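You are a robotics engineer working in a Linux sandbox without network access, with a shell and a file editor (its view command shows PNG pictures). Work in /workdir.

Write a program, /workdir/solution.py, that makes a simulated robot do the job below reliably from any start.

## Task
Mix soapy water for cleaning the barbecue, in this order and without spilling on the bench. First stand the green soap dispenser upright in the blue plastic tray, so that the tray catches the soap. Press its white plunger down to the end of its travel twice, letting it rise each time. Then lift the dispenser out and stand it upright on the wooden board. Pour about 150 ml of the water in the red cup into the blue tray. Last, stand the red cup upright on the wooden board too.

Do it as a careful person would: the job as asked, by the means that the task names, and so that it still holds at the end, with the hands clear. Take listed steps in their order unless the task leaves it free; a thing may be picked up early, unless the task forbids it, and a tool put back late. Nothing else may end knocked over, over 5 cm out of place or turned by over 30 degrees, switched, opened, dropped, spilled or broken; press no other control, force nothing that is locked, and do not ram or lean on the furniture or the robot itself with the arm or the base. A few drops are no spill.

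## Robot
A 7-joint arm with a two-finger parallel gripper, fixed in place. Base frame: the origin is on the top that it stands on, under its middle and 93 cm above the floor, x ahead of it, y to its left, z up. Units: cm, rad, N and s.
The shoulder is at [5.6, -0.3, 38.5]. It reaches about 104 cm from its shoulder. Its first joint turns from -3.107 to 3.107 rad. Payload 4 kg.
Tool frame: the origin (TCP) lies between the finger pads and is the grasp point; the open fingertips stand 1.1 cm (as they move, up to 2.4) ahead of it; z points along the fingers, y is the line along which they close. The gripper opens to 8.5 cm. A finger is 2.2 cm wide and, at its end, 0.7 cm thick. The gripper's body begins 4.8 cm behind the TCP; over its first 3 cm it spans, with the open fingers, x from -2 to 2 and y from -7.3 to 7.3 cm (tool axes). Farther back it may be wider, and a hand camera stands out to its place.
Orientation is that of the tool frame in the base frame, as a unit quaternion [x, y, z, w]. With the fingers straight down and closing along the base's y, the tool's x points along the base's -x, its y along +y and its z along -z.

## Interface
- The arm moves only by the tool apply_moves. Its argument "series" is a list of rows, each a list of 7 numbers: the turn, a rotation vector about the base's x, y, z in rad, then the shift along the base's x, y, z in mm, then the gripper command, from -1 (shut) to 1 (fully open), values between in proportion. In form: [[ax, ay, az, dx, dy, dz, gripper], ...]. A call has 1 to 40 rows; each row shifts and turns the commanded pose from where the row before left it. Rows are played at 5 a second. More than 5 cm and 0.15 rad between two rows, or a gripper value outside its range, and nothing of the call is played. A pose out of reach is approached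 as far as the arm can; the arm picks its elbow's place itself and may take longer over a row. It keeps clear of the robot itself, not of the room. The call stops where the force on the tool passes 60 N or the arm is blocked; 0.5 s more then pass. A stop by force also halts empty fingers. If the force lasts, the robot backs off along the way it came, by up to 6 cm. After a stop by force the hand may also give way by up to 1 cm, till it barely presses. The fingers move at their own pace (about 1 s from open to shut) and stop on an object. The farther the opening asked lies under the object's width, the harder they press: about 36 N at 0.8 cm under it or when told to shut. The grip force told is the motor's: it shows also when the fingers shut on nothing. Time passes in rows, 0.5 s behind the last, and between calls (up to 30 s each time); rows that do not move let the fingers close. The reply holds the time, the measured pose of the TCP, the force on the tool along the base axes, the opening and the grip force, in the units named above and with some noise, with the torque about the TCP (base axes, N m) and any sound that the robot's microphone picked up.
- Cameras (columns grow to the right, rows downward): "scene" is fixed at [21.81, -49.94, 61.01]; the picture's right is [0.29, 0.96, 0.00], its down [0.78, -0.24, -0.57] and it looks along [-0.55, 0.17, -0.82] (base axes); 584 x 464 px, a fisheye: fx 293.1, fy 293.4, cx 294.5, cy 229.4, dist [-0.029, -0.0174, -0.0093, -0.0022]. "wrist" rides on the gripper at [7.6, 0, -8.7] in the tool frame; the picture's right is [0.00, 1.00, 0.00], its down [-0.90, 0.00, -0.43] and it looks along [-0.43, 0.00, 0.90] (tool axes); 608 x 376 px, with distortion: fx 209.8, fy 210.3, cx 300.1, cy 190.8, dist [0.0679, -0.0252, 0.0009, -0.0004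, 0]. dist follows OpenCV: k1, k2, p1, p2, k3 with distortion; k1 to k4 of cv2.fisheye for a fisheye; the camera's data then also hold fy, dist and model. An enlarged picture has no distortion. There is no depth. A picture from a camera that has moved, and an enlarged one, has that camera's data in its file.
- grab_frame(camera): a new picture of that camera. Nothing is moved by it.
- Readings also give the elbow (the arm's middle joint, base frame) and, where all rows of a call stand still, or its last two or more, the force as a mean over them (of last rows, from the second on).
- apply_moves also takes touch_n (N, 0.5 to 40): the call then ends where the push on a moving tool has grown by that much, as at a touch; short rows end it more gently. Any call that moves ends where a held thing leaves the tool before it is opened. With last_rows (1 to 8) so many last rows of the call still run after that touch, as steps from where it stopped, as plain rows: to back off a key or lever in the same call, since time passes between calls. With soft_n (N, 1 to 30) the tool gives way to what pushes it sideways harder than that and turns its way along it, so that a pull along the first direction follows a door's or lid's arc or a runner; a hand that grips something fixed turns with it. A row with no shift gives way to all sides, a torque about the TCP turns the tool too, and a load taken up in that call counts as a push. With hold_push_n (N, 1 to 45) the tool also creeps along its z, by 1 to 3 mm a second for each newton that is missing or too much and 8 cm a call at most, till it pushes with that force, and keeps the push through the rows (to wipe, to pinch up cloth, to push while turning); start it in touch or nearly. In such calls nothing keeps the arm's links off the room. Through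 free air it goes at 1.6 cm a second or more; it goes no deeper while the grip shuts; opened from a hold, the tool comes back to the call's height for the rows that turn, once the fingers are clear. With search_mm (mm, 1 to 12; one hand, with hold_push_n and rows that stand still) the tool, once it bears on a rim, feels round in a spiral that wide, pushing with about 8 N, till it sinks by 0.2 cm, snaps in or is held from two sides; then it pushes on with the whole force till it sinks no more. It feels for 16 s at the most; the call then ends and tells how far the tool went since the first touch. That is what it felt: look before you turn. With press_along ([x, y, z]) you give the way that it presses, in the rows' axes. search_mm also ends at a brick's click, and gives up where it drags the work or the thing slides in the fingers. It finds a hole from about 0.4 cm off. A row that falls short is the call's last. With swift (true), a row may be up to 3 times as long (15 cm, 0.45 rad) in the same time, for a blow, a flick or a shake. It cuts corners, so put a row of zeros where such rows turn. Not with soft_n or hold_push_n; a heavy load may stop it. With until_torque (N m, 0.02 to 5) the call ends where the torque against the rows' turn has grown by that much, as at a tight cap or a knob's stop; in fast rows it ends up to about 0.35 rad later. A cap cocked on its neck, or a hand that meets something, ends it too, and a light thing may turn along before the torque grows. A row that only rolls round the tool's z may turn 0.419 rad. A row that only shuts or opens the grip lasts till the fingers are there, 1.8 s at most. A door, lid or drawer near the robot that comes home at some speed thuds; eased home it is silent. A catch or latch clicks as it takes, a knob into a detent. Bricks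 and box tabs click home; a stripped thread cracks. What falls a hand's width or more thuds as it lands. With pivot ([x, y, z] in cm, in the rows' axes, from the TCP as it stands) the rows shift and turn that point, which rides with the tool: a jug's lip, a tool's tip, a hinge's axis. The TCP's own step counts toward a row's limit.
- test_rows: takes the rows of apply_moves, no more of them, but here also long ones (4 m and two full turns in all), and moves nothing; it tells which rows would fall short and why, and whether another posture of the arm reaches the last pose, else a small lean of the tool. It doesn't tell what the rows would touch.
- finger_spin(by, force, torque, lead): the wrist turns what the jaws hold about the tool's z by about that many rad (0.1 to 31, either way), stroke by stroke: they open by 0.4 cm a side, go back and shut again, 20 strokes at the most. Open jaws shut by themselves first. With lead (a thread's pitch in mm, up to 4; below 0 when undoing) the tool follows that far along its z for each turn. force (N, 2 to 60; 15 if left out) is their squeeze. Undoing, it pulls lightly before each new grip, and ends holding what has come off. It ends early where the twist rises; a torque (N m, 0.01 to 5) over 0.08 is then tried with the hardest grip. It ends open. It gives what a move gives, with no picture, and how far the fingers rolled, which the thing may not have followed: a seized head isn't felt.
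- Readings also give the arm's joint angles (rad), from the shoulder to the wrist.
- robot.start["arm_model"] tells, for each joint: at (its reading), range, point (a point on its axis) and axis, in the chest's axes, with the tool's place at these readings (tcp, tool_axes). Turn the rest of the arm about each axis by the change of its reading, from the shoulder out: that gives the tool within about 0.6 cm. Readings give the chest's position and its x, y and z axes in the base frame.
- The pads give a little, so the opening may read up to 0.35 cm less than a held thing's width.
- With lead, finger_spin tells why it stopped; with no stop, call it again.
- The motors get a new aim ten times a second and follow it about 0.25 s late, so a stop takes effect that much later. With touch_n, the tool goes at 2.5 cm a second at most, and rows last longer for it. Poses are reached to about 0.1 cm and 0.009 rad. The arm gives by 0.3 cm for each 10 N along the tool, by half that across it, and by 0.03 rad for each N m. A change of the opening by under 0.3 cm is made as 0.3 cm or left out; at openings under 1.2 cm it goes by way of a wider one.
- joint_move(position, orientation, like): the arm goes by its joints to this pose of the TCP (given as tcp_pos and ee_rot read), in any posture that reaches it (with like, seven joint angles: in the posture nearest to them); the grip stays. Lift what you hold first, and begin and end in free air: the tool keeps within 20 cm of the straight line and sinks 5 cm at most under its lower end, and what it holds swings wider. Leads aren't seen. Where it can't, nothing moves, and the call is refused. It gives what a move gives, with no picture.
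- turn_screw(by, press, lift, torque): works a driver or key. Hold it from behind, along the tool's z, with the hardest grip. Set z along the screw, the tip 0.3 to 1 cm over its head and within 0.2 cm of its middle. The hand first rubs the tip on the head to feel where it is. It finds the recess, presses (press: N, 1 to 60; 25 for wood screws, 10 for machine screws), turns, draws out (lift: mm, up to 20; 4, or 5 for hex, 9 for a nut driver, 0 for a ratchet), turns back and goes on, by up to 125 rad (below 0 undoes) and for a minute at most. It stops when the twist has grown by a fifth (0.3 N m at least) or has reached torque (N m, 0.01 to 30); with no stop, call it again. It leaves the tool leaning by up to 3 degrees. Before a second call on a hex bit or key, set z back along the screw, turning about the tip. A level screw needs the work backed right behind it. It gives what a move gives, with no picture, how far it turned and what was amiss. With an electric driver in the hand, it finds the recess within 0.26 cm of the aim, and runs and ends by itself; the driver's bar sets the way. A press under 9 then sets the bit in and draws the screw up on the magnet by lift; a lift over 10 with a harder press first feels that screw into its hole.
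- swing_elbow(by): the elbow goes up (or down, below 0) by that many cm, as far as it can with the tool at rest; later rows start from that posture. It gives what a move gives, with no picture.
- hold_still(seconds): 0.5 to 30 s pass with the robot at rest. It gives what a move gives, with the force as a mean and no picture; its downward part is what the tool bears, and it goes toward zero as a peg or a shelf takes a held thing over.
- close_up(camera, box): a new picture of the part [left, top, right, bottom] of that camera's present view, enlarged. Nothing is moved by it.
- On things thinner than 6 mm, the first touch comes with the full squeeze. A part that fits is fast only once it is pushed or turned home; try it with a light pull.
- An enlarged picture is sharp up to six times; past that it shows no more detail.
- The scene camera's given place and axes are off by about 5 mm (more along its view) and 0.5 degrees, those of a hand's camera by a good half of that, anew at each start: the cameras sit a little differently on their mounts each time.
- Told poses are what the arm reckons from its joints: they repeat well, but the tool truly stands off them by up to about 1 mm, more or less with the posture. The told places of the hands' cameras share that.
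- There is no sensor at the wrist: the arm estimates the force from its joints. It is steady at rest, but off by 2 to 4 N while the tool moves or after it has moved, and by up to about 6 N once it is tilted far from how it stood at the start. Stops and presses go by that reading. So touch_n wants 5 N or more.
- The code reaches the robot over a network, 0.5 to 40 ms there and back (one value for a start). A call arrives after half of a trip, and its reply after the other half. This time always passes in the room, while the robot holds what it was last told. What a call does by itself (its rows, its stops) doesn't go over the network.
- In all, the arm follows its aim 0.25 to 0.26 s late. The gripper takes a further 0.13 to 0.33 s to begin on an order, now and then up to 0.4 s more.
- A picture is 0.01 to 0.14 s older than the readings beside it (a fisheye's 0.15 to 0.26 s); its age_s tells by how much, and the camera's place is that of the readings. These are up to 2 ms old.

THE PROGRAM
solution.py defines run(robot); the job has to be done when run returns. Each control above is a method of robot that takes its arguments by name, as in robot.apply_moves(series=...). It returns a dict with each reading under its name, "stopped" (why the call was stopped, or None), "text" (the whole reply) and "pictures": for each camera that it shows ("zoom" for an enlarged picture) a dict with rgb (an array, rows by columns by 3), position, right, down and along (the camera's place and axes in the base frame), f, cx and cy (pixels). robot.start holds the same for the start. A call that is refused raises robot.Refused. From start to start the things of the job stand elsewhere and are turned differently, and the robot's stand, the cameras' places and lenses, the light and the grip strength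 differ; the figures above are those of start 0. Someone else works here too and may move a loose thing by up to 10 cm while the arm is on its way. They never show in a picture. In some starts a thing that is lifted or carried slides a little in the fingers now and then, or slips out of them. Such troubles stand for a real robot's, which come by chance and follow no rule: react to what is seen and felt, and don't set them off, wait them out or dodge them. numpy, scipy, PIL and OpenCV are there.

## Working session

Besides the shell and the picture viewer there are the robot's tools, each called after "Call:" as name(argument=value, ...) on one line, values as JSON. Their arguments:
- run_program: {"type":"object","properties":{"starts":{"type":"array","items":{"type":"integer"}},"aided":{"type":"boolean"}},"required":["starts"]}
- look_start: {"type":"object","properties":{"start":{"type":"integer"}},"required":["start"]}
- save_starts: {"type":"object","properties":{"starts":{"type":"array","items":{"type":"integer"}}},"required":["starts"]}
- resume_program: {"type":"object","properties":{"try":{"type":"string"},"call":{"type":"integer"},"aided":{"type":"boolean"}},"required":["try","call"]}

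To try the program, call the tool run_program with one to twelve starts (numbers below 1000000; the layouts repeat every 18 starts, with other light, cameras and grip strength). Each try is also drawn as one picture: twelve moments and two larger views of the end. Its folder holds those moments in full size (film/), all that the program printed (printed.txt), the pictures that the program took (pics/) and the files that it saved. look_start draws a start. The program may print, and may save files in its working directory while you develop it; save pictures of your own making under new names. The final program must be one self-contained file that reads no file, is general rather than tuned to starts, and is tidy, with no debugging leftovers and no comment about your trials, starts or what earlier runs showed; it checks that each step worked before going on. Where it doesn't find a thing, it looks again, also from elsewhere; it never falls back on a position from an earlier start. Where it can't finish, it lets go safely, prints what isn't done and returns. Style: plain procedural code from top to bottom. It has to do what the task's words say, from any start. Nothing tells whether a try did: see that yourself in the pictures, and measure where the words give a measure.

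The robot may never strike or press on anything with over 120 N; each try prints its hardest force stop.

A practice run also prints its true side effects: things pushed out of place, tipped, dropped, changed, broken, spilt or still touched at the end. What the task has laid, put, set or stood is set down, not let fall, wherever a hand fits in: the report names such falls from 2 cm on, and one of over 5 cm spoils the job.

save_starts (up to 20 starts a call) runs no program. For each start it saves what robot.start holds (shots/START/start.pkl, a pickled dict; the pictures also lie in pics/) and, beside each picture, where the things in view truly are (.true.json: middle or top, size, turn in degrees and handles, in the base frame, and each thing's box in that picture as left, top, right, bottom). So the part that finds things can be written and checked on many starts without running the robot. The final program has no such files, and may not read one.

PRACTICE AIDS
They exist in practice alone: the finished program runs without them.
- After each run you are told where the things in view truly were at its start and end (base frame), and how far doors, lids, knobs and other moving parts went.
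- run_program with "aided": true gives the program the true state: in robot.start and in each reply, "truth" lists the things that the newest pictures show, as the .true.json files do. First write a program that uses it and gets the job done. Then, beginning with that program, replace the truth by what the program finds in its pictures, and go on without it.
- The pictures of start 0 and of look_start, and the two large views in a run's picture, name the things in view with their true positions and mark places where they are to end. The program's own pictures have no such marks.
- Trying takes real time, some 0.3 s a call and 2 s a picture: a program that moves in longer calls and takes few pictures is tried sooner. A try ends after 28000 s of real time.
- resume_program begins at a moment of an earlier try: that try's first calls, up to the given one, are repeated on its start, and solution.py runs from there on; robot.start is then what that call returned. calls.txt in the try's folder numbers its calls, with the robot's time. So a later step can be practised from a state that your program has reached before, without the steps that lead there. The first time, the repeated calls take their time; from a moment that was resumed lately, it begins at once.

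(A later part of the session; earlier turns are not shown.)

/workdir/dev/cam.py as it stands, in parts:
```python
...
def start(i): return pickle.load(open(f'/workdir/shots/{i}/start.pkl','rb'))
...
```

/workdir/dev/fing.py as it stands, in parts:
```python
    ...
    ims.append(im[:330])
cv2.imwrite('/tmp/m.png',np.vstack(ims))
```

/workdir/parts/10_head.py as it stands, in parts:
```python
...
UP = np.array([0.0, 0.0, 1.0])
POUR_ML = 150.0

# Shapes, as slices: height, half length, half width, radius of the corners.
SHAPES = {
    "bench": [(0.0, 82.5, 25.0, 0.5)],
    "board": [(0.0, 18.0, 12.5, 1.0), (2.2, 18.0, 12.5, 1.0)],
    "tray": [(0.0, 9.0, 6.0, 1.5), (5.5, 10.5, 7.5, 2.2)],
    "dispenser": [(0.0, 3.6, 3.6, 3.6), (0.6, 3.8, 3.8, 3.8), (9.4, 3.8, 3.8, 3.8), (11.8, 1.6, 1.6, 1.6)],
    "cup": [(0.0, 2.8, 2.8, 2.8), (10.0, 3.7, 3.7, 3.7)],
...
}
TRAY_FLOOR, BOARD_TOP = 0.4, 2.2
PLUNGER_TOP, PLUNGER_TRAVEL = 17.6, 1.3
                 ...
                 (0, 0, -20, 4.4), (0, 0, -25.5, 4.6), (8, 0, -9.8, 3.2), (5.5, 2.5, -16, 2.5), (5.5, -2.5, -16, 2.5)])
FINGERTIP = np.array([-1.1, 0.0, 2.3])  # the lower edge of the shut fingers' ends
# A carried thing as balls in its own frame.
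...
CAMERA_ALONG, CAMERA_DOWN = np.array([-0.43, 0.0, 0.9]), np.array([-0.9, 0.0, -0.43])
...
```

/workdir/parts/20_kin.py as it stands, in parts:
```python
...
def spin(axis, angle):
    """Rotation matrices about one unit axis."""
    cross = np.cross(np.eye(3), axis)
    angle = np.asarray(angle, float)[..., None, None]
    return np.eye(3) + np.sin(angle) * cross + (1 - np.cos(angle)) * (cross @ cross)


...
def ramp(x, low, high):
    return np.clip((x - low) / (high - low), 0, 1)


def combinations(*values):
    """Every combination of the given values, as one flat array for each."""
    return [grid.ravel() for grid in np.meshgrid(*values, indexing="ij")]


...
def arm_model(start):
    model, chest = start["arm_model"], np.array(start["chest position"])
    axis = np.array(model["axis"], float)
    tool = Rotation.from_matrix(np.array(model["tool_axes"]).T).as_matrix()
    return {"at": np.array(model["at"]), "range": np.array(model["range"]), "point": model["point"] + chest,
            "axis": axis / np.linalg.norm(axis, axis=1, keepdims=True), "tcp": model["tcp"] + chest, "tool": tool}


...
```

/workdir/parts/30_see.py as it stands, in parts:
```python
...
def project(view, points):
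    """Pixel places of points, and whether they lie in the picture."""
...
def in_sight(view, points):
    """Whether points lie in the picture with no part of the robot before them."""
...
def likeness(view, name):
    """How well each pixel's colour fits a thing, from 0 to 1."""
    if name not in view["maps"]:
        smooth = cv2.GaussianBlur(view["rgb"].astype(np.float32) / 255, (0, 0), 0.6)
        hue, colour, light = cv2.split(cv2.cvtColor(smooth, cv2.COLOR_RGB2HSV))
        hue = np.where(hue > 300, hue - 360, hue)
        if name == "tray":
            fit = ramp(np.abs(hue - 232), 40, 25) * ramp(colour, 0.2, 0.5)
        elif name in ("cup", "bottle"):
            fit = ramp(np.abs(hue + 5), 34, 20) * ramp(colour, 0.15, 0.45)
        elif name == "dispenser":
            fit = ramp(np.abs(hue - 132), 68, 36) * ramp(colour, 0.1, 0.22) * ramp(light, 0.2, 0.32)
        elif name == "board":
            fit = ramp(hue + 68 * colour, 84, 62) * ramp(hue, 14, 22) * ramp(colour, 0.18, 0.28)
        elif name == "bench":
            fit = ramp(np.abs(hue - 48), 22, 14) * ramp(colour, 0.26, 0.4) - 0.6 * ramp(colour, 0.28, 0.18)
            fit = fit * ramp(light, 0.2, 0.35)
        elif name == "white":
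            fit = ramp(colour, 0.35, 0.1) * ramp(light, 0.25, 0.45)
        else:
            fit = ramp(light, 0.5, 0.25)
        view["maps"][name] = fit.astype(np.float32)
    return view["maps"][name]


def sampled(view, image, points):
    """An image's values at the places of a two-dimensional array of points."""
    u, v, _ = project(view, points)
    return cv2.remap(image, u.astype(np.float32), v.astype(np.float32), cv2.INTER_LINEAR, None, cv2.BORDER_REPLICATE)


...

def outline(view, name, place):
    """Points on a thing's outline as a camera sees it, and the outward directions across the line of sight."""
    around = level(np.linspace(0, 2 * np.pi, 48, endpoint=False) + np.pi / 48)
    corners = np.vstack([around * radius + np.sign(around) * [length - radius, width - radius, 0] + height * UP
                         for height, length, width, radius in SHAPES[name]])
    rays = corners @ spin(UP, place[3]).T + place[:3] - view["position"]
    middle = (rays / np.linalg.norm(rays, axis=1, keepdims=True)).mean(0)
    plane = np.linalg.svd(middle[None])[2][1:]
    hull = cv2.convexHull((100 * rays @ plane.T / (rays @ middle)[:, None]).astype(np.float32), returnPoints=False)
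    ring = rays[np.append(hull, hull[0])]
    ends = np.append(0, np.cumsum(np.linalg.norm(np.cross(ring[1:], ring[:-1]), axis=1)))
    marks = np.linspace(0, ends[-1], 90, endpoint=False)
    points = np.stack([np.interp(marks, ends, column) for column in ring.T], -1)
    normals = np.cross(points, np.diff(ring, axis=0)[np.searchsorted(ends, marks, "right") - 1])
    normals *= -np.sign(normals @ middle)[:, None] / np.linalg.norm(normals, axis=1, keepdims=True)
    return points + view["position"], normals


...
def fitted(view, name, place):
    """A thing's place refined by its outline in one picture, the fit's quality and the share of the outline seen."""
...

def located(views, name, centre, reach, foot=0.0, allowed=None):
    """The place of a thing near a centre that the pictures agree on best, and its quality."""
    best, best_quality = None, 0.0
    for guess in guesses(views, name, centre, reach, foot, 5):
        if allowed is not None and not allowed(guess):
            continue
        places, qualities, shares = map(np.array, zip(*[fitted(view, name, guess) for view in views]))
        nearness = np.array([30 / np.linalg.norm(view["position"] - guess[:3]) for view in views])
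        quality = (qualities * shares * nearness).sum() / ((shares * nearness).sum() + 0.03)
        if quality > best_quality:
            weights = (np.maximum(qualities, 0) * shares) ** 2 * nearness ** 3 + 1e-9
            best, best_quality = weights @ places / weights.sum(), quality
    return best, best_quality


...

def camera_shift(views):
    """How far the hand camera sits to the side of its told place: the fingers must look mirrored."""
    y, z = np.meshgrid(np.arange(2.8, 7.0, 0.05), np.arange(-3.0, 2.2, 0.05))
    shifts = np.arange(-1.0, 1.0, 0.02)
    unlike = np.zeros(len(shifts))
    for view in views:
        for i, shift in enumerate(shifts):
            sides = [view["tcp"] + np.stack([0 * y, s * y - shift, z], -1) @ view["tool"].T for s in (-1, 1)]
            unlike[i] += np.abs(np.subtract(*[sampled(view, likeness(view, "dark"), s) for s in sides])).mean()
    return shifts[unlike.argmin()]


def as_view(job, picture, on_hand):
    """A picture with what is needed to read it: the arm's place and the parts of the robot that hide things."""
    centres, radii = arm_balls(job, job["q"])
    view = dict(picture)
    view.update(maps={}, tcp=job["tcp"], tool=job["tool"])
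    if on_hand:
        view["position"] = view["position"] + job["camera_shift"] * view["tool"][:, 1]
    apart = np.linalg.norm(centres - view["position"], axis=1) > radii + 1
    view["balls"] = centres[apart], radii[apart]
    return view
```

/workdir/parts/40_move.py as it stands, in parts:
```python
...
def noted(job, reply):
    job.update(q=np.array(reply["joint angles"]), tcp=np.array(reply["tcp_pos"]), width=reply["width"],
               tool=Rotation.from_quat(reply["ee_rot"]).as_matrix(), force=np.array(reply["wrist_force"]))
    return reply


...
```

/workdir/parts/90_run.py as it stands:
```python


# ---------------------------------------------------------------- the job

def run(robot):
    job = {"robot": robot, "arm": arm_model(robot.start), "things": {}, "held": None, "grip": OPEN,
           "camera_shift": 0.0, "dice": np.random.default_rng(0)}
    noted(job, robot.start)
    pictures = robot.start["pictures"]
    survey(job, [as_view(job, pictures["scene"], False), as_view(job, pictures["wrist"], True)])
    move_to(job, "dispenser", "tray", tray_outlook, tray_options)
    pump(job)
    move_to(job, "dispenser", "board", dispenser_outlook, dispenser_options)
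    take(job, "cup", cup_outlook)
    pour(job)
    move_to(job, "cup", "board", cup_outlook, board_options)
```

Call:
run_program(starts=[19,36], aided=true)

```text
start 19: the program ran to its end; ended at 159 s after 128 calls; force stops 0; side effects: none; picture: runs/015_start19/film.png
truly, at the start (base frame, cm): dish soap dispenser middle [21.1, 31.6, 6.6], turned 127.0 degrees; blue plastic tray middle [25.2, 53.4, 2.8], turned -124.0 degrees; dish soap pump middle [22.1, 32.4, 16.5], slid to -0.0 (shut 0.0, open 1.3); wooden board middle [64.8, 69.2, 1.1], turned 18.0 degrees; plastic cup middle [5.1, 36.8, 5.0], turned 118.0 degrees
truly, at the end (base frame, cm): dish soap dispenser middle [24.1, 50.9, 7.0], turned 143.0 degrees; blue plastic tray middle [25.2, 53.4, 2.8], turned -124.0 degrees; dish soap pump middle [24.8, 51.9, 16.9], slid to -0.0 (shut 0.0, open 1.3); wooden board middle [64.8, 69.2, 1.1], turned 18.0 degrees; plastic cup middle [5.1, 36.8, 5.0], turned 118.0 degrees
truly, parts that move: dish soap pump slides from 0 (shut) to 13 (open) mm: -0 at the start, -0 to -0 on the way, -0 at the end
42 -0.46] 0.0s
[ 98 130.0s] look disp(-2.34,1.39,1) q0.50 s1.00 m2.7 
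[100 131.2s] look disp(-2.40,1.73,1) q0.51 s1.00 m0.3 
[100 131.2s] close_in ['dispenser'] -> False tcp [32.78 43.34 12.53] w 8.52 q [ 0.48  1.25  0.02  1.4   2.09 -1.42 -0.46] 0.2s
[104 137.2s] travel [] -> 108 tcp [28.31 44.8  30.86] w 8.52 q [ 1.13  0.51  0.43  1.66  2.41 -1.12 -1.26] 0.0s
[105 137.2s] look disp(-0.02,-0.20,1) q0.85 s1.00 m3.1 
[107 138.3s] look disp(-0.09,-0.13,1) q0.84 s1.00 m0.1 
      spout 54 clarity 1.24
[109 142.4s] travel [] -> 50 tcp [32.77 43.45 12.51] w 8.52 q [ 0.47  1.25  0.01  1.4   2.09 -1.42 -0.46] 0.0s
[110 142.4s] look disp(-0.86,0.47,1) q0.49 s1.00 m1.0 
[112 143.6s] look disp(-2.40,1.39,1) q0.49 s1.00 m1.8 
[114 144.8s] look disp(-2.44,1.41,1) q0.49 s1.00 m0.0 
[114 144.8s] close_in ['dispenser'] -> False tcp [32.76 43.45 12.52] w 8.52 q [ 0.48  1.25  0.01  1.4   2.09 -1.42 -0.46] 0.4s
[118 150.7s] travel [] -> 108 tcp [28.23 44.45 30.81] w 8.52 q [ 1.12  0.5   0.42  1.66  2.42 -1.11 -1.26] 0.0s
[119 150.7s] look disp(-0.15,-0.13,1) q0.81 s1.00 m2.8 
[121 151.9s] look disp(-0.11,-0.13,1) q0.82 s1.00 m0.0 
      spout 54 clarity 1.26
[123 155.9s] travel [] -> 50 tcp [32.77 43.42 12.49] w 8.52 q [ 0.47  1.25  0.01  1.4   2.09 -1.42 -0.46] 0.0s
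[124 155.9s] look disp(-2.25,1.28,1) q0.49 s1.00 m2.6 
[126 157.1s] look disp(-2.44,1.41,1) q0.49 s1.00 m0.2 
[126 157.1s] close_in ['dispenser'] -> False tcp [32.78 43.43 12.5 ] w 8.52 q [ 0.47  1.25  0.01  1.4   2.09 -1.42 -0.46] 0.2s
Traceback (most recent call last):
  File "solution.py", line 1066, in run
    try: _run(_Proxy(robot))
         ~~~~^^^^^^^^^^^^^^^
  File "solution.py", line 1000, in run
    pump(job)
    ~~~~^^^^^
  File "solution.py", line 1045, in g
    t = _time.process_time(); r = f(*a, **k); after(r, _time.process_time() - t, *a, **k); return r
                                  ~^^^^^^^^^
  File "solution.py", line 933, in pump
    move_to(job, "dispenser", "tray", tray_outlook, tray_options)
    ~~~~~~~^^^^^^^^^^^^^^^^^^^^^^^^^^^^^^^^^^^^^^^^^^^^^^^^^^^^^^
  File "solution.py", line 826, in move_to
    take(job, name, outlook)
    ~~~~^^^^^^^^^^^^^^^^^^^^
  File "solution.py", line 1045, in g
    t = _time.process_time(); r = f(*a, **k); after(r, _time.process_time() - t, *a, **k); return r
                                  ~^^^^^^^^^
  File "solution.py", line 776, in take
    raise RuntimeError(f"could not keep hold of the {name}")
RuntimeError: could not keep hold of the dispenser

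start 36: the program ran to its end; ended at 63 s after 39 calls; force stops 0; side effects: none; picture: runs/015_start36/film.png
truly, at the start (base frame, cm): dish soap dispenser middle [5.4, 32.6, 6.6], turned -31.0 degrees; blue plastic tray middle [25.7, -12.6, 2.8], turned -171.0 degrees; dish soap pump middle [4.8, 31.5, 16.5], slid to -0.0 (shut 0.0, open 1.3); wooden board middle [18.2, -54.5, 1.1], turned -151.0 degrees; plastic cup middle [16.7, 28.0, 5.0], turned 10.0 degrees
truly, at the end (base frame, cm): dish soap dispenser middle [5.4, 32.6, 6.6], turned -31.0 degrees; blue plastic tray middle [25.7, -12.6, 2.8], turned -171.0 degrees; dish soap pump middle [4.8, 31.5, 16.5], slid to -0.0 (shut 0.0, open 1.3); wooden board middle [18.2, -54.5, 1.1], turned -151.0 degrees; plastic cup middle [16.7, 28.0, 5.0], turned 10.0 degrees; washing-up liquid middle [25.0, 49.2, 11.3], turned 0.0 degrees
truly, parts that move: dish soap pump slides from 0 (shut) to 13 (open) mm: -0 at the start, -0 to -0 on the way, -0 at the end
2.79  1.58  1.31  1.32  2.63 -1.65  1.22] cost 117.86 0.4s
[ 39  62.6s] route [ 2.79  1.58  1.31  1.32 -0.51  1.65 -1.92] cost 130.21 0.4s
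[ 39  62.6s] route [ 2.79  1.58  1.31  1.32  2.63 -1.65  1.22] cost 116.35 0.4s
[ 39  62.6s] route [ 2.67  1.37  0.91  1.32 -0.19  1.54 -2.21] cost 106.75 0.4s
[ 39  62.6s] route [ 2.79  1.58  1.31  1.32  2.63 -1.65  1.22] cost 112.08 0.4s
[ 39  62.6s] route [ 2.79  1.58  1.31  1.32 -0.51  1.65 -1.92] cost 112.51 0.4s
[ 39  62.6s] route [ 2.73  1.28  0.45  1.5   0.29  1.37 -2.57] cost 113.09 0.4s
[ 39  62.6s] route [ 2.79  1.58  1.31  1.32  2.63 -1.65  1.22] cost 139.18 0.4s
[ 39  62.6s] route [ 2.79  1.58  1.31  1.32 -0.51  1.65 -1.92] cost 140.60 0.4s
[ 39  62.6s] route [ 2.79  1.58  1.31  1.32  2.63 -1.65  1.22] cost 114.85 0.4s
[ 39  62.6s] route [ 2.73  1.28  0.45  1.5   0.29  1.37 -2.57] cost 112.28 0.4s
[ 39  62.6s] route [ 2.79  1.58  1.31  1.32  2.63 -1.65  1.22] cost 132.91 0.4s
[ 39  62.6s] route [ 2.79  1.58  1.31  1.32 -0.51  1.65 -1.92] cost 123.87 0.4s
[ 39  62.6s] route [ 2.73  1.28  0.45  1.5   0.29  1.37 -2.57] cost 108.83 0.4s
[ 39  62.6s] route [ 2.79  1.58  1.31  1.32  2.63 -1.65  1.22] cost 111.43 0.4s
[ 39  62.6s] route [ 2.79  1.58  1.31  1.32 -0.51  1.65 -1.92] cost 118.58 0.4s
[ 39  62.6s] route [ 2.79  1.58  1.31  1.32  2.63 -1.65  1.22] cost 107.21 0.4s
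[ 39  62.6s] route [ 2.73  1.28  0.45  1.5   0.29  1.37 -2.57] cost 113.09 0.4s
[ 39  62.6s] route [ 2.79  1.58  1.31  1.32  2.63 -1.65  1.22] cost 112.76 0.5s
[ 39  62.6s] route [ 2.79  1.58  1.31  1.32 -0.51  1.65 -1.92] cost 119.60 0.5s
[ 39  62.6s] route [ 2.73  1.28  0.45  1.5   0.29  1.37 -2.57] cost 102.48 0.5s
[ 39  62.6s] travel [] -> None tcp [ 5.99 29.96 40.32] w 8.53 q [ 1.94 -0.13  0.42  2.   -0.04  1.12  0.59] 10.5s
Traceback (most recent call last):
  File "solution.py", line 1066, in run
    try: _run(_Proxy(robot))
         ~~~~^^^^^^^^^^^^^^^
  File "solution.py", line 999, in run
    move_to(job, "dispenser", "tray", tray_outlook, tray_options)
    ~~~~~~~^^^^^^^^^^^^^^^^^^^^^^^^^^^^^^^^^^^^^^^^^^^^^^^^^^^^^^
  File "solution.py", line 826, in move_to
    take(job, name, outlook)
    ~~~~^^^^^^^^^^^^^^^^^^^^
  File "solution.py", line 1045, in g
    t = _time.process_time(); r = f(*a, **k); after(r, _time.process_time() - t, *a, **k); return r
                                  ~^^^^^^^^^
  File "solution.py", line 760, in take
    raise RuntimeError(f"found no way to the {name}")
RuntimeError: found no way to the dispenser
```

```bash
cd /workdir && head -60 runs/015_start19/printed.txt | cut -c1-200; head -30 runs/015_start36/printed.txt | cut -c1-200; ls runs/015_start19/pics/*.png | xargs -n1 basename | tr '\n' ' '
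```

```text
      spout 40 clarity 1.13
[  0   0.0s] find benc@(24.0,42.0) tray(-0.44,-0.24,-0) boar(0.17,0.07,-1) disp(0.19,-0.22,3) cup(-0.11,-0.18) 0.7s
[  2   5.2s] travel [] -> 84 tcp [46.36 49.03 32.92] w 8.52 q [ 0.68  0.67 -0.04  1.24 -0.41  1.03  1.21] 0.1s
      spout 40 clarity 0.74
[  3   5.2s] find benc@(24.0,42.0) tray(-0.50,-0.26,-0) boar(-0.22,-0.08,-0) disp(0.09,-0.23,3) cup(-0.15,-0.20) 1.0s
[  5  10.7s] travel [] -> 118 tcp [16.57 30.05 35.02] w 8.52 q [ 1.    0.06 -0.07  2.   -0.19  1.04  1.47] 0.1s
      spout 40 clarity 0.93
[  6  10.7s] find benc@(24.0,42.0) tray(-0.55,-0.20,-0) boar(-0.12,-0.03,-0) disp(0.18,-0.12,3) cup(-0.10,-0.16) bott@(-18.8,16.0) 1.1s
[ 10  19.0s] travel [] -> 218 tcp [-26.76  14.33  28.59] w 8.52 q [ 1.67  1.02 -1.28  1.66  0.3   1.33  1.75] 0.2s
      spout 40 clarity 0.93
[ 11  19.0s] find benc@(24.0,42.0) tray(-0.55,-0.20,-0) boar(-0.12,-0.03,-0) disp(0.18,-0.12,3) cup(-0.10,-0.16) bott(1.09,1.29) 1.3s
[ 14  26.8s] travel [] -> 158 tcp [25.34 32.13 32.31] w 8.52 q [ 0.58  0.38 -0.48  1.74  0.04  1.18  2.27] 0.1s
[ 15  26.8s] look disp(0.13,-0.07,3) q0.93 s1.00 m0.1 
      spout 36 clarity 0.75
[ 23  42.6s] travel [] -> 49 tcp [28.57 22.77 12.1 ] w 8.52 q [ 0.32  1.21  0.42  1.92  2.06 -1.55  0.15] 0.2s
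[ 24  42.6s] look disp(-0.51,0.57,-1) q0.67 s1.00 m0.9 MOVED bott(4.33,12.69)
[ 26  43.8s] look disp(-0.51,0.57,-1) q0.67 s1.00 m0.0 
[ 28  46.8s] look disp(-0.45,0.65,-1) q0.68 s1.00 m0.1 
[ 30  52.3s] close_in ['dispenser'] -> True tcp [20.9  32.12  7.66] w 7.44 q [ 0.5   1.3   0.25  2.03  1.8  -1.38  0.25] 0.3s
[ 32  56.1s] take ['dispenser'] -> None tcp [20.86 32.12 16.61] w 7.44 q [ 0.52  1.06  0.3   2.15  1.87 -1.41  0.13] 1.1s
[ 38  65.9s] travel [] -> 58 tcp [22.51 29.49 14.12] w 7.41 q [ 0.29  1.11  0.01  1.96  2.18 -1.24 -0.05] 0.4s
[ 39  65.9s] look tray(-0.05,0.46,-0) q0.91 s0.88 m0.8 MOVED bott(0.58,18.09)
[ 41  67.1s] look tray(-0.05,0.46,-0) q0.92 s0.86 m0.0 
[ 47  76.8s] travel [] -> 3 tcp [23.66 51.07 16.94] w 7.41 q [ 0.71  1.17  0.01  1.39  2.05 -1.43 -0.55] 0.3s
[ 49  83.1s] lower [] -> True tcp [23.59 51.08  8.12] w 7.41 q [ 0.72  1.35  0.01  1.29  2.04 -1.39 -0.48] 0.0s
[ 51  86.9s] set_down ['tray'] -> None tcp [33.29 45.44 12.77] w 8.52 q [ 0.57  1.32  0.07  1.13  2.15 -1.6  -0.56] 1.0s
[ 52  86.9s] look disp(-2.52,0.78,3) q0.48 s1.00 m1.8 
[ 54  88.2s] look disp(-2.57,0.80,3) q0.48 s1.00 m0.0 
[ 56  91.0s] travel [] -> 132 tcp [34.81 50.38 25.98] w 8.52 q [ 1.04  0.9   0.45  1.08  2.42 -1.5  -0.9 ] 0.1s
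[ 57  91.0s] look tray(0.14,-0.82,-0) q0.57 s1.00 m1.3 
[ 59  92.3s] look tray(0.14,-0.82,-0) q0.61 s1.00 m0.0 
[ 59  92.3s] stands_on ['dispenser', 'tray'] -> True tcp [34.82 50.35 25.97] w 8.52 q [ 1.04  0.9   0.45  1.08  2.42 -1.5  -0.9 ] 0.6s
[ 61  95.1s] travel [] -> 49 tcp [21.32 51.8  32.48] w 8.52 q [ 1.54  0.74  0.88  1.31  2.28 -1.53 -0.98] 0.1s
[ 62  95.1s] look disp(0.38,-0.30,3) q0.65 s1.00 m3.2 
[ 64  96.4s] look disp(0.28,-0.26,3) q0.65 s1.00 m0.1 
[ 65  97.7s] travel [] -> 134 tcp [28.3  49.19 32.71] w 8.52 q [ 1.51  0.75  0.94  1.27  2.4  -1.5  -0.95] 0.0s
[ 66  97.7s] look disp(-0.02,-0.22,3) q0.92 s1.00 m0.3 
      spout 54 clarity 1.20
[ 69 102.9s] travel [] -> 50 tcp [32.85 43.27 12.46] w 8.52 q [ 0.47  1.25  0.    1.4   2.1  -1.42 -0.46] 0.0s
[ 70 102.9s] look disp(-0.90,0.53,1) q0.50 s1.00 m1.2 
[ 72 104.1s] look disp(-2.55,1.41,1) q0.49 s1.00 m1.9 
[ 74 105.3s] look disp(-2.49,1.37,1) q0.50 s1.00 m0.1 
[ 74 105.3s] close_in ['dispenser'] -> False tcp [32.86 43.32 12.48] w 8.52 q [ 0.47  1.25  0.    1.4   2.1  -1.42 -0.46] 0.4s
[ 78 111.2s] travel [] -> 108 tcp [28.18 44.44 30.81] w 8.52 q [ 1.14  0.5   0.44  1.67  2.42 -1.11 -1.26] 0.0s
[ 79 111.2s] look disp(-0.11,-0.13,1) q0.83 s1.00 m2.8 
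[ 81 112.4s] look disp(-0.11,-0.13,1) q0.84 s1.00 m0.0 
      spout 52 clarity 1.28
[ 83 116.5s] travel [] -> 50 tcp [32.82 43.41 12.47] w 8.52 q [ 0.47  1.25  0.    1.4   2.1  -1.41 -0.46] 0.0s
[ 84 116.5s] look disp(-0.88,0.47,-1) q0.49 s1.00 m1.0 
[ 86 117.7s] look disp(-2.42,1.50,-1) q0.50 s1.00 m1.9 
[ 88 118.9s] look disp(-2.47,1.54,-1) q0.50 s1.00 m0.1 
[ 88 118.9s] close_in ['dispenser'] -> False tcp [32.82 43.42 12.49] w 8.52 q [ 0.47  1.25  0.    1.4   2.09 -1.41 -0.46] 0.4s
[ 92 124.8s] travel [] -> 108 tcp [28.22 44.59 30.81] w 8.52 q [ 1.13  0.5   0.43  1.66  2.42 -1.11 -1.26] 0.0s
[ 93 124.8s] look disp(-0.13,-0.20,-1) q0.83 s1.00 m2.9 
[ 95 126.0s] look disp(-0.13,-0.20,-1) q0.83 s1.00 m0.0 
      spout 54 clarity 1.28
[ 97 130.0s] travel [] -> 50 tcp [32.79 43.35 12.52] w 8.52 q [ 0.48  1.25  0.01  1.4   2.09 -1.42 -0.46] 0.0s
[ 98 130.0s] look disp(-2.34,1.39,1) q0.50 s1.00 m2.7 
[100 131.2s] look disp(-2.40,1.73,1) q0.51 s1.00 m0.3 
[100 131.2s] close_in ['dispenser'] -> False tcp [32.78 43.34 12.53] w 8.52 q [ 0.48  1.25  0.02  1.4   2.09 -1.42 -0.46] 0.2s
[  0   0.0s] find benc@(12.0,8.0) tray(0.36,-0.24,0) boar(0.80,-2.43,3) cup(8.57,21.53) 0.6s
[ 13  22.8s] travel [] -> 22 tcp [  9.66 -29.04  35.03] w 8.53 q [-1.5   0.07  0.13  1.99 -0.18  1.15  2.06] 0.2s
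[ 14  22.8s] find benc@(12.0,8.0) tray(-0.01,-0.19,0) boar(0.12,0.31,1) cup(0.16,0.06) 0.8s
[ 17  28.6s] travel [] -> 96 tcp [25.1   4.56 22.28] w 8.53 q [-1.1   0.97 -0.89  2.13  0.04  1.04  2.25] 0.0s
      spout 248 clarity 0.10
[ 18  28.6s] find benc@(12.0,12.0) tray(-0.01,-0.19,0) boar(0.12,0.31,1) disp(-1.40,1.19,9) cup(-0.57,0.42) bott@(25.1,49.5) 1.0s
[ 25  42.4s] travel [] -> 122 tcp [29.8  63.84 28.56] w 8.53 q [ 0.66  1.29 -1.25  0.66  0.47  1.45  1.37] 0.5s
      spout 250 clarity 0.06
[ 26  42.4s] find benc@(12.0,12.0) tray(-0.01,-0.19,0) boar(0.12,0.31,1) disp(-1.24,0.53,11) cup(-0.61,0.16) bott(0.04,1.11) 1.1s
[ 36  61.2s] travel [] -> 103 tcp [ 5.98 29.97 40.3 ] w 8.53 q [ 1.94 -0.13  0.42  2.   -0.04  1.12  0.59] 0.2s
[ 37  61.2s] look disp(-0.36,0.21,11) q0.88 s1.00 m0.9 
[ 39  62.6s] look disp(-0.36,0.21,11) q0.88 s1.00 m0.0 
      spout 240 clarity 1.20
[ 39  62.6s] route [ 2.79  1.58  1.31  1.32 -0.51  1.65 -1.92] cost 132.68 0.4s
[ 39  62.6s] route [ 2.79  1.58  1.31  1.32  2.63 -1.65  1.22] cost 121.92 0.4s
[ 39  62.6s] route [ 2.67  1.37  0.91  1.32 -0.19  1.54 -2.21] cost 129.93 0.4s
[ 39  62.6s] route [ 2.79  1.58  1.31  1.32  2.63 -1.65  1.22] cost 117.86 0.4s
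[ 39  62.6s] route [ 2.79  1.58  1.31  1.32 -0.51  1.65 -1.92] cost 130.21 0.4s
[ 39  62.6s] route [ 2.79  1.58  1.31  1.32  2.63 -1.65  1.22] cost 116.35 0.4s
[ 39  62.6s] route [ 2.67  1.37  0.91  1.32 -0.19  1.54 -2.21] cost 106.75 0.4s
[ 39  62.6s] route [ 2.79  1.58  1.31  1.32  2.63 -1.65  1.22] cost 112.08 0.4s
[ 39  62.6s] route [ 2.79  1.58  1.31  1.32 -0.51  1.65 -1.92] cost 112.51 0.4s
[ 39  62.6s] route [ 2.73  1.28  0.45  1.5   0.29  1.37 -2.57] cost 113.09 0.4s
[ 39  62.6s] route [ 2.79  1.58  1.31  1.32  2.63 -1.65  1.22] cost 139.18 0.4s
[ 39  62.6s] route [ 2.79  1.58  1.31  1.32 -0.51  1.65 -1.92] cost 140.60 0.4s
[ 39  62.6s] route [ 2.79  1.58  1.31  1.32  2.63 -1.65  1.22] cost 114.85 0.4s
[ 39  62.6s] route [ 2.73  1.28  0.45  1.5   0.29  1.37 -2.57] cost 112.28 0.4s
[ 39  62.6s] route [ 2.79  1.58  1.31  1.32  2.63 -1.65  1.22] cost 132.91 0.4s
[ 39  62.6s] route [ 2.79  1.58  1.31  1.32 -0.51  1.65 -1.92] cost 123.87 0.4s
[ 39  62.6s] route [ 2.73  1.28  0.45  1.5   0.29  1.37 -2.57] cost 108.83 0.4s
000_scene.png 000_wrist.png 004_wrist.png 008_wrist.png 014_wrist.png 019_wrist.png 031_wrist.png 033_wrist.png 036_wrist.png 050_wrist.png 052_wrist.png 066_wrist.png 069_wrist.png 072_wrist.png 074_wrist.png 078_wrist.png 080_wrist.png 082_wrist.png 087_wrist.png 089_wrist.png 092_wrist.png 098_wrist.png 100_wrist.png 103_wrist.png 106_wrist.png 108_wrist.png 114_wrist.png 116_wrist.png 119_wrist.png 121_wrist.png 127_wrist.png 129_wrist.png 133_wrist.png 135_wrist.png 137_wrist.png 143_wrist.png 145_wrist.png 148_wrist.png 151_wrist.png 
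```

View /workdir/runs/015_start19/film.png

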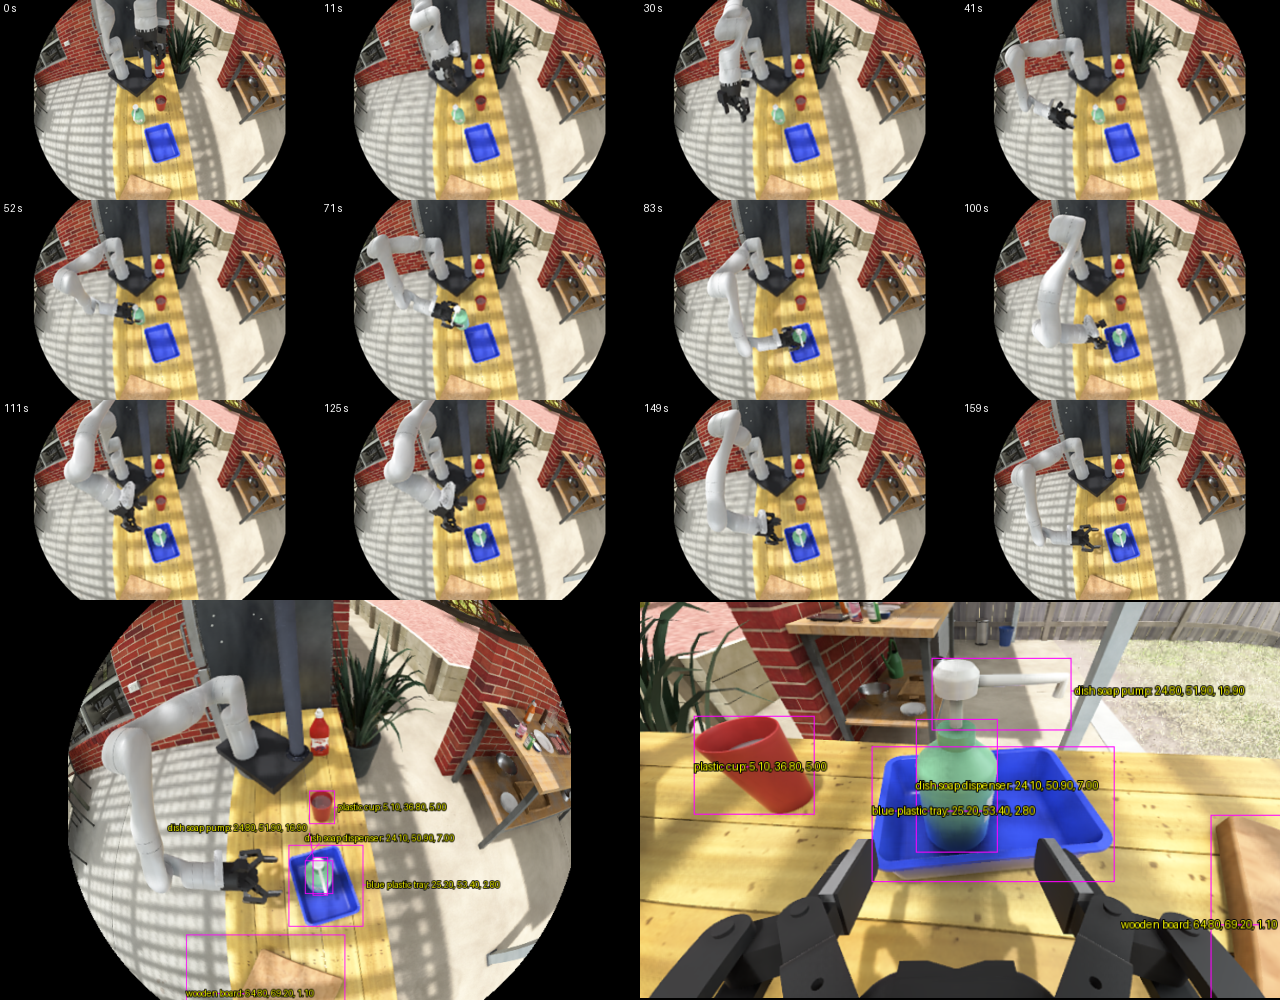

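```bash
cd /workdir/dev && cat > lib.py <<'E'
import sys,time,pickle,glob,numpy as np
exec(''.join(open(f).read() for f in sorted(glob.glob('/workdir/parts/*.py'))))
np.set_printoptions(linewidth=200,suppress=True,precision=2)
NAMES={'board':'wooden board','tray':'blue plastic tray','dispenser':'dish soap dispenser','cup':'plastic cup','bottle':'washing-up liquid'}
def load(run):
    L=pickle.load(open('/workdir/runs/%s/log.pkl'%run,'rb'))
    for v in L['views']: v['view']['maps']={}
    return L
def true_place(v,name):
    t=v['truth'].get(NAMES[name])
    if t is None: return None
    return np.array([*t['centre'][:2],t['foot_top_z'][0],np.radians(t['yaw']-(90 if name=='dispenser' else 0))])
def draw(view,sets,centre,half=90,k=3,name=None):
    u,v,_=project(view,centre); x0=int(np.clip(u-half,0,view['rgb'].shape[1]-2*half)); y0=int(np.clip(v-half,0,view['rgb'].shape[0]-2*half))
    src=view['rgb'][...,::-1] if name is None else np.repeat((255*np.clip(likeness(view,name),0,1)).astype('u1')[...,None],3,2)
    im=cv2.resize(np.ascontiguousarray(src[y0:y0+2*half,x0:x0+2*half]),None,fx=k,fy=k,interpolation=cv2.INTER_CUBIC)
    for P,c in sets:
        u,v,_=project(view,P)
        for a,b in zip(u,v): cv2.circle(im,(int((a-x0+.5)*k),int((b-y0+.5)*k)),1,c,-1)
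    return im
def sheet(ims,cols,out='/tmp/m.png'):
    h=max(i.shape[0] for i in ims); w=max(i.shape[1] for i in ims)
    M=np.zeros(((len(ims)+cols-1)//cols*h,cols*w,3),np.uint8)
    for k,i in enumerate(ims): M[k//cols*h:k//cols*h+i.shape[0],k%cols*w:k%cols*w+i.shape[1]]=i
    cv2.imwrite(out,M)
def label(im,t): cv2.putText(im,t,(4,16),0,.5,(255,0,255),1); return im
E
cat > t8.py <<'E'
from lib import *
L=load('015_start19'); ims=[]
for v in L['views']:
    if v['n'] in (24,28,52,62):
        V=v['view']; p=true_place(v,'dispenser'); f=fitted(V,'dispenser',p)
        for nm in (None,'dispenser'):
            ims.append(label(draw(V,[(outline(V,'dispenser',p)[0],(255,0,255)),(outline(V,'dispenser',f[0])[0],(0,0,255))],p[:3]+8*UP,110,2,nm),str(v['n'])))
sheet(ims[0::2]+ims[1::2],4)
E
python t8.py
```

```text
(no output)
```

View /tmp/m.png

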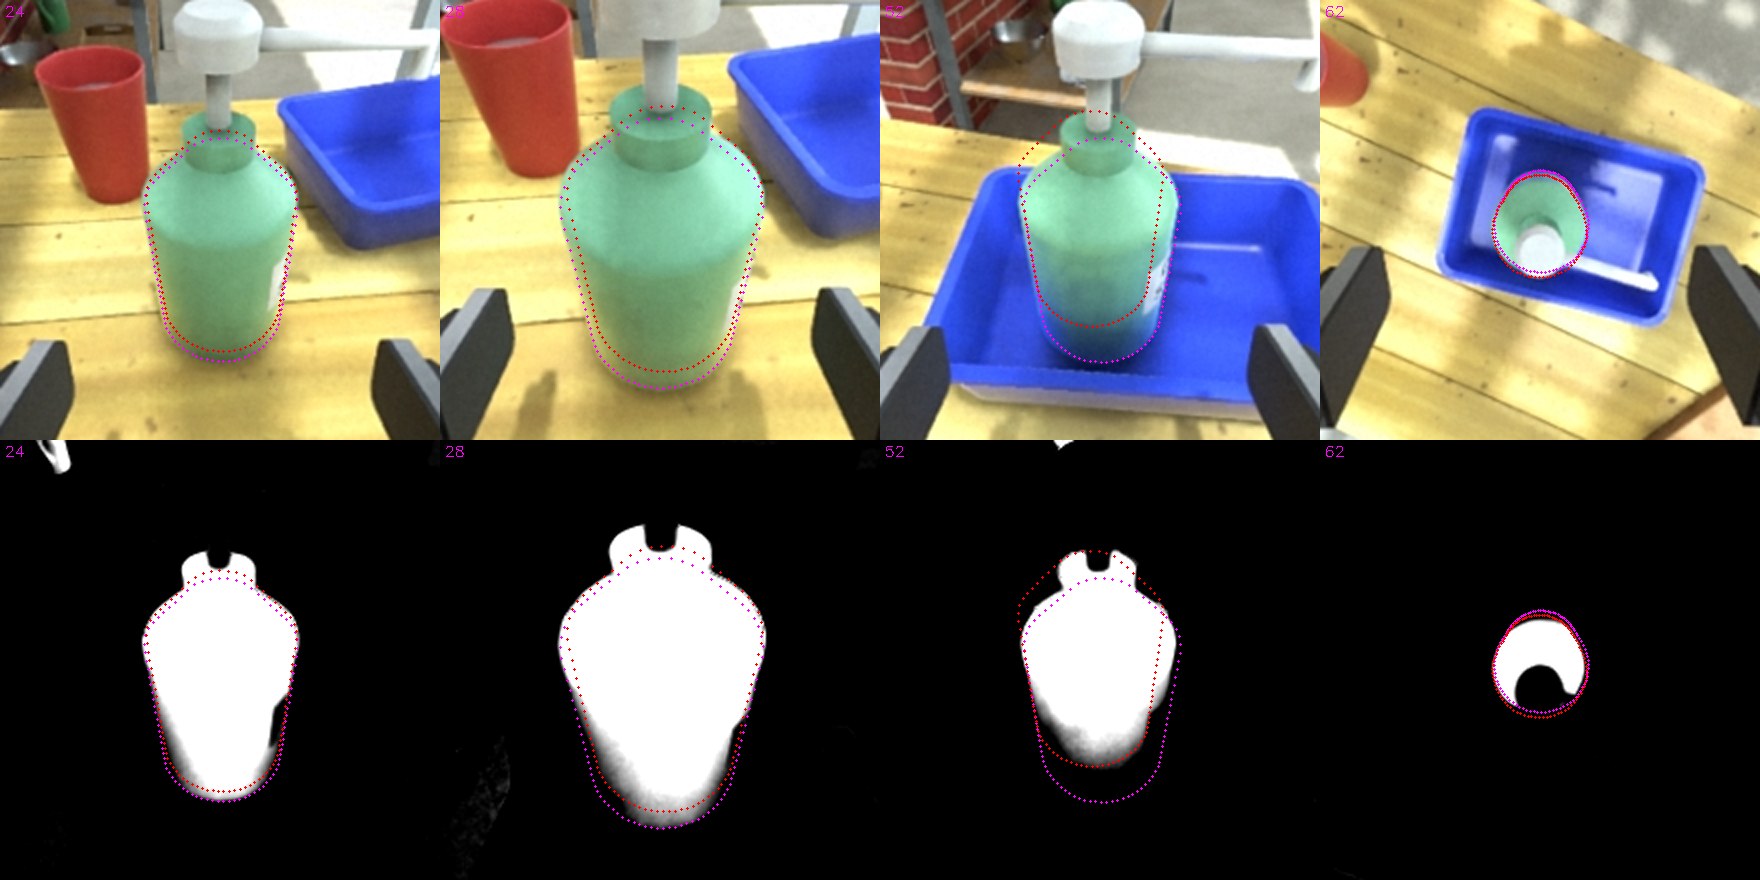

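```bash
cd /workdir && python - <<'E'
p='parts/30_see.py'; s=open(p).read()
old=s[s.index("def outline("):s.index("def located(")]
new='''def hull_outline(view, corners):
    """Points on a convex body's outline as a camera sees it, and the outward directions across the line of sight."""
    rays = corners - view["position"]
    middle = (rays / np.linalg.norm(rays, axis=1, keepdims=True)).mean(0)
    plane = np.linalg.svd(middle[None])[2][1:]
    hull = cv2.convexHull((100 * rays @ plane.T / (rays @ middle)[:, None]).astype(np.float32), returnPoints=False)
    ring = rays[np.append(hull, hull[0])]
    ends = np.append(0, np.cumsum(np.linalg.norm(np.cross(ring[1:], ring[:-1]), axis=1)))
    marks = np.linspace(0, ends[-1], 110, endpoint=False)
    points = np.stack([np.interp(marks, ends, column) for column in ring.T], -1)
    normals = np.cross(points, np.diff(ring, axis=0)[np.searchsorted(ends, marks, "right") - 1])
    normals *= -np.sign(normals @ middle)[:, None] / np.linalg.norm(normals, axis=1, keepdims=True)
    return points + view["position"], normals


def outline(view, name, place):
    """The part of a thing's outline that shows its own colour."""
    corners = np.vstack([AROUND * radius + np.sign(AROUND) * [length - radius, width - radius, 0] + height * UP
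                         for height, length, width, radius in SHAPES[name]])
    points, normals = hull_outline(view, corners @ spin(UP, place[3]).T + place[:3])
    low, high = CLEAR_HEIGHTS.get(name, (-1, 99))
    clear = (points[:, 2] > place[2] + low) & (points[:, 2] < place[2] + high)
    return points[clear], normals[clear]


def edges_across(view, image, points, normals, step):
    """How sharply an image falls outward at 41 places across each outline point; 1 is a full step."""
    profiles = sampled(view, image, points[:, None] + step * np.arange(-20, 21)[:, None] * normals[:, None])
    taps = np.arange(-7, 8) * np.exp(-np.arange(-7, 8) ** 2 / 12.5)
    return cv2.filter2D(profiles, -1, -(taps / taps[8:].sum())[None], borderType=cv2.BORDER_REPLICATE)


def best_motion(edges, effects):
    """The motion, in steps, that lays an outline on the strongest edges, and their mean strength.

    `effects` tells how far each kind of motion shifts each point outward.
    """
    motions = np.array(combinations(*[np.linspace(-5, 5, 15)] * effects.shape[1]))
    at = np.clip(20 + effects @ motions, 0, 39.99)
    whole, rows = at.astype(int), np.arange(len(edges))[:, None]
    score = (edges[rows, whole] * (1 - at % 1) + edges[rows, whole + 1] * (at % 1)).mean(0)
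    best = np.argmax(score - 0.0003 * (motions ** 2).sum(0))
    return motions[:, best], score[best]


def fitted(view, name, place):
    """A thing's place refined by its outline in one picture, the fit's quality and the share of the outline seen."""
    _, length, width, _ = SHAPES[name][-1]
    quality, share = 0.0, 0.0
    for step in (0.3, 0.15, 0.06):
        points, normals = outline(view, name, place)
        seen = in_sight(view, points + 0.5 * normals) & in_sight(view, points - 0.5 * normals)
        if seen.sum() < 0.2 * len(seen) + 3:
            return place, 0.0, 0.0
        points, normals = points[seen], normals[seen]
        effects = normals[:, :2]
        if length != width:
            effects = np.column_stack([effects, (np.cross(UP, points - place[:3]) * normals).sum(1) / length])
        motion, score = best_motion(edges_across(view, likeness(view, name), points, normals, step), effects)
        place = place + step * np.array([*motion[:2], 0, motion[2:].sum() / length])
        if step == 0.15:
            quality, share = score, seen.mean()
    return place, quality, share


'''
s=s.replace(old,new)
old=s[s.index("def camera_shift("):s.index("def as_view(")]
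new='''def camera_shift(views):
    """How far the hand camera sits from its told place, in the tool frame, by where it shows the open fingertips."""
    shift = np.zeros(3)
    for step in (0.1, 0.05, 0.02):
        edges, effects = 0.0, None
        for view in views:
            pads = [np.transpose(combinations(*PAD)) * [1, side, 1] - shift for side in (-1, 1)]
            outlines = [hull_outline(view, view["tcp"] + pad @ view["tool"].T) for pad in pads]
            points, normals = map(np.vstack, zip(*outlines))
            x, _, z = ((points - view["tcp"]) @ view["tool"] + shift).T
            edges = edges + edges_across(view, likeness(view, "dark"), points, normals, step)
            effects, free = -normals @ view["tool"], z > np.where(x > 0, 0.0, -1.5)
        shift = shift + step * best_motion(edges[free] / len(views), effects[free])[0]
    return shift


'''
s=s.replace(old,new)
s=s.replace('view["position"] + job["camera_shift"] * view["tool"][:, 1]','view["position"] + view["tool"] @ job["camera_shift"]')
s=s.replace("            fit = ramp(light, 0.5, 0.25)\n","            fit = -np.log(light + 0.05) / 2\n")
open(p,'w').write(s)
p='parts/10_head.py'; s=open(p).read()
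s=s.replace("TRAY_FLOOR, BOARD_TOP","# Near its foot a glossy thing takes on the colour of what it stands on; between these heights it does not.\nCLEAR_HEIGHTS = {\"dispenser\": (4.0, 11.6), \"cup\": (3.0, 11.0)}\nTRAY_FLOOR, BOARD_TOP")
s=s.replace("POUR_ML = 150.0\n","AROUND = np.array([(np.cos(a), np.sin(a), 0.0) for a in np.radians(np.arange(3.75, 360, 7.5))])\nPOUR_ML = 150.0\n")
s=s.replace("FINGERTIP =","PAD = ([-1.1, 1.1], [4.25, 4.95], [-2.5, 0.9])  # an open finger's end, as bounds in x, y and z\nFINGERTIP =")
open(p,'w').write(s)
p='parts/90_run.py'; s=open(p).read()
s=s.replace('"camera_shift": 0.0','"camera_shift": np.zeros(3)'); open(p,'w').write(s)
E
cd dev && cat > t9.py <<'E'
from lib import *
import cam
S=[]; ims=[]
for i in list(range(117))+[125]:
    s=cam.start(i); job={'arm':arm_model(s),'held':None,'camera_shift':np.zeros(3)}; noted(job,s)
    V=as_view(job,s['pictures']['wrist'],True); sh=camera_shift([V]); S.append(sh)
    if i%6==0:
        pads=[np.transpose(combinations(*PAD))*[1,side,1]-sh for side in (-1,1)]
        P=np.vstack([hull_outline(V,V['tcp']+p@V['tool'].T)[0][::3] for p in pads])
        V['rgb']=(255*(V['rgb']/255.)**.7).astype('u1')
        ims.append(label(np.hstack([draw(V,[(P,(255,0,255))],V['tcp']+V['tool']@[0,sg*4.6,-.5],45,2) for sg in(-1,1)]),'%d %s'%(i,sh)))
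S=np.array(S); print(S.mean(0),np.median(S,0),S.std(0),np.abs(S).max(0)); 
C=np.c_[S@CAMERA_ALONG,S@CAMERA_DOWN,S[:,1]]; print(C.mean(0),C.std(0)); sheet(ims,5)
E
python t9.py
```

```text
[-0.06 -0.   -0.1 ] [-0.04  0.   -0.1 ] [0.21 0.18 0.31] [0.58 0.5  0.85]
[-0.07  0.1  -0.  ] [0.32 0.18 0.18]
```

View /tmp/m.png

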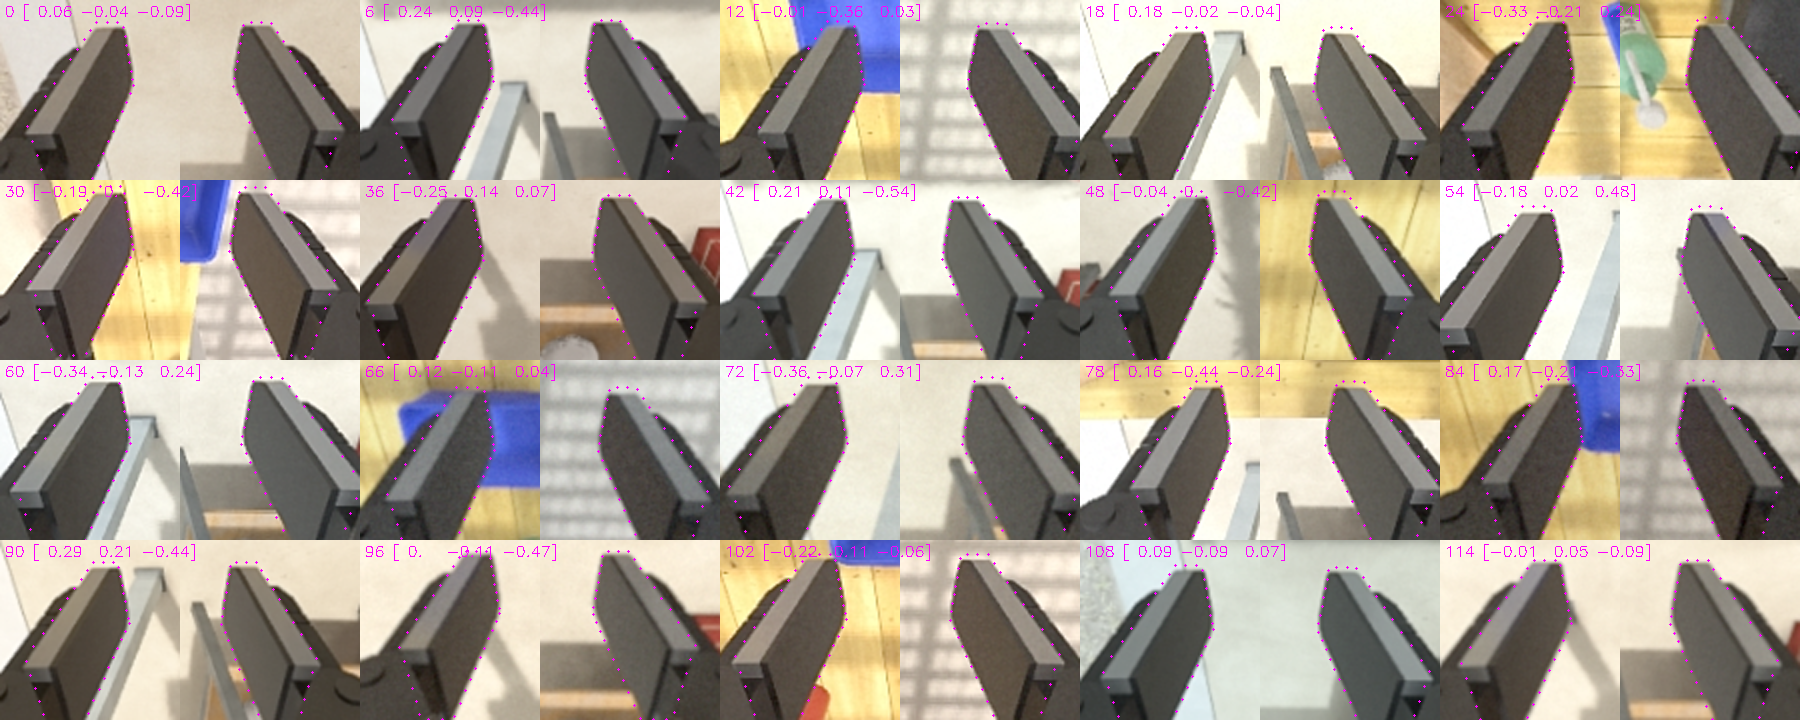

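```bash
cd /workdir/dev && cat > t10.py <<'E'
import lib
from lib import *
import cam
Vs=[]
for i in list(range(117))+[125]:
    s=cam.start(i); job={'arm':arm_model(s),'held':None,'camera_shift':np.zeros(3)}; noted(job,s)
    Vs.append(as_view(job,s['pictures']['wrist'],True))
last=[0]; bm=lib.best_motion
def spy(e,f):
    r=bm(e,f); last[0]=r[1]; return r
lib.best_motion=spy
def ev(p,sub=1):
    lib.PAD=([p[0],p[1]],[p[2],p[3]],[-2.5,p[4]]); S=[];Q=[]
    for V in Vs[::sub]: S.append(camera_shift([V])); Q.append(last[0])
    return np.mean(S,0),np.mean(Q),np.array(S)
p=np.array([-1.1,1.0,4.25,4.95,0.85])
for it in range(2):
    for k in (1,3):
        c=[(ev(p+d*np.eye(5)[k],4)[1],d) for d in (-.15,-.08,0,.08,.15)]; print(k,np.round(c,3).tolist()); p[k]+=max(c)[1]
    m,q,S=ev(p); print(p,m,q,S.std(0))
    p[:2]-=m[0]; p[4]-=m[2]
print(p)
E
python t10.py
```

```text
1 [[0.336, -0.15], [0.331, -0.08], [0.313, 0.0], [0.29, 0.08], [0.275, 0.15]]
3 [[0.323, -0.15], [0.326, -0.08], [0.336, 0.0], [0.34, 0.08], [0.332, 0.15]]
[-1.1   0.85  4.25  5.03  0.85] [-0.12 -0.   -0.19] 0.3337970147950917 [0.2  0.18 0.31]
1 [[0.318, -0.15], [0.331, -0.08], [0.331, 0.0], [0.321, 0.08], [0.301, 0.15]]
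3 [[0.322, -0.15], [0.331, -0.08], [0.331, 0.0], [0.323, 0.08], [0.318, 0.15]]
[-0.98  0.97  4.25  5.03  1.04] [-0. -0. -0.] 0.32585281226933804 [0.2  0.18 0.31]
[-0.98  0.97  4.25  5.03  1.04]
```

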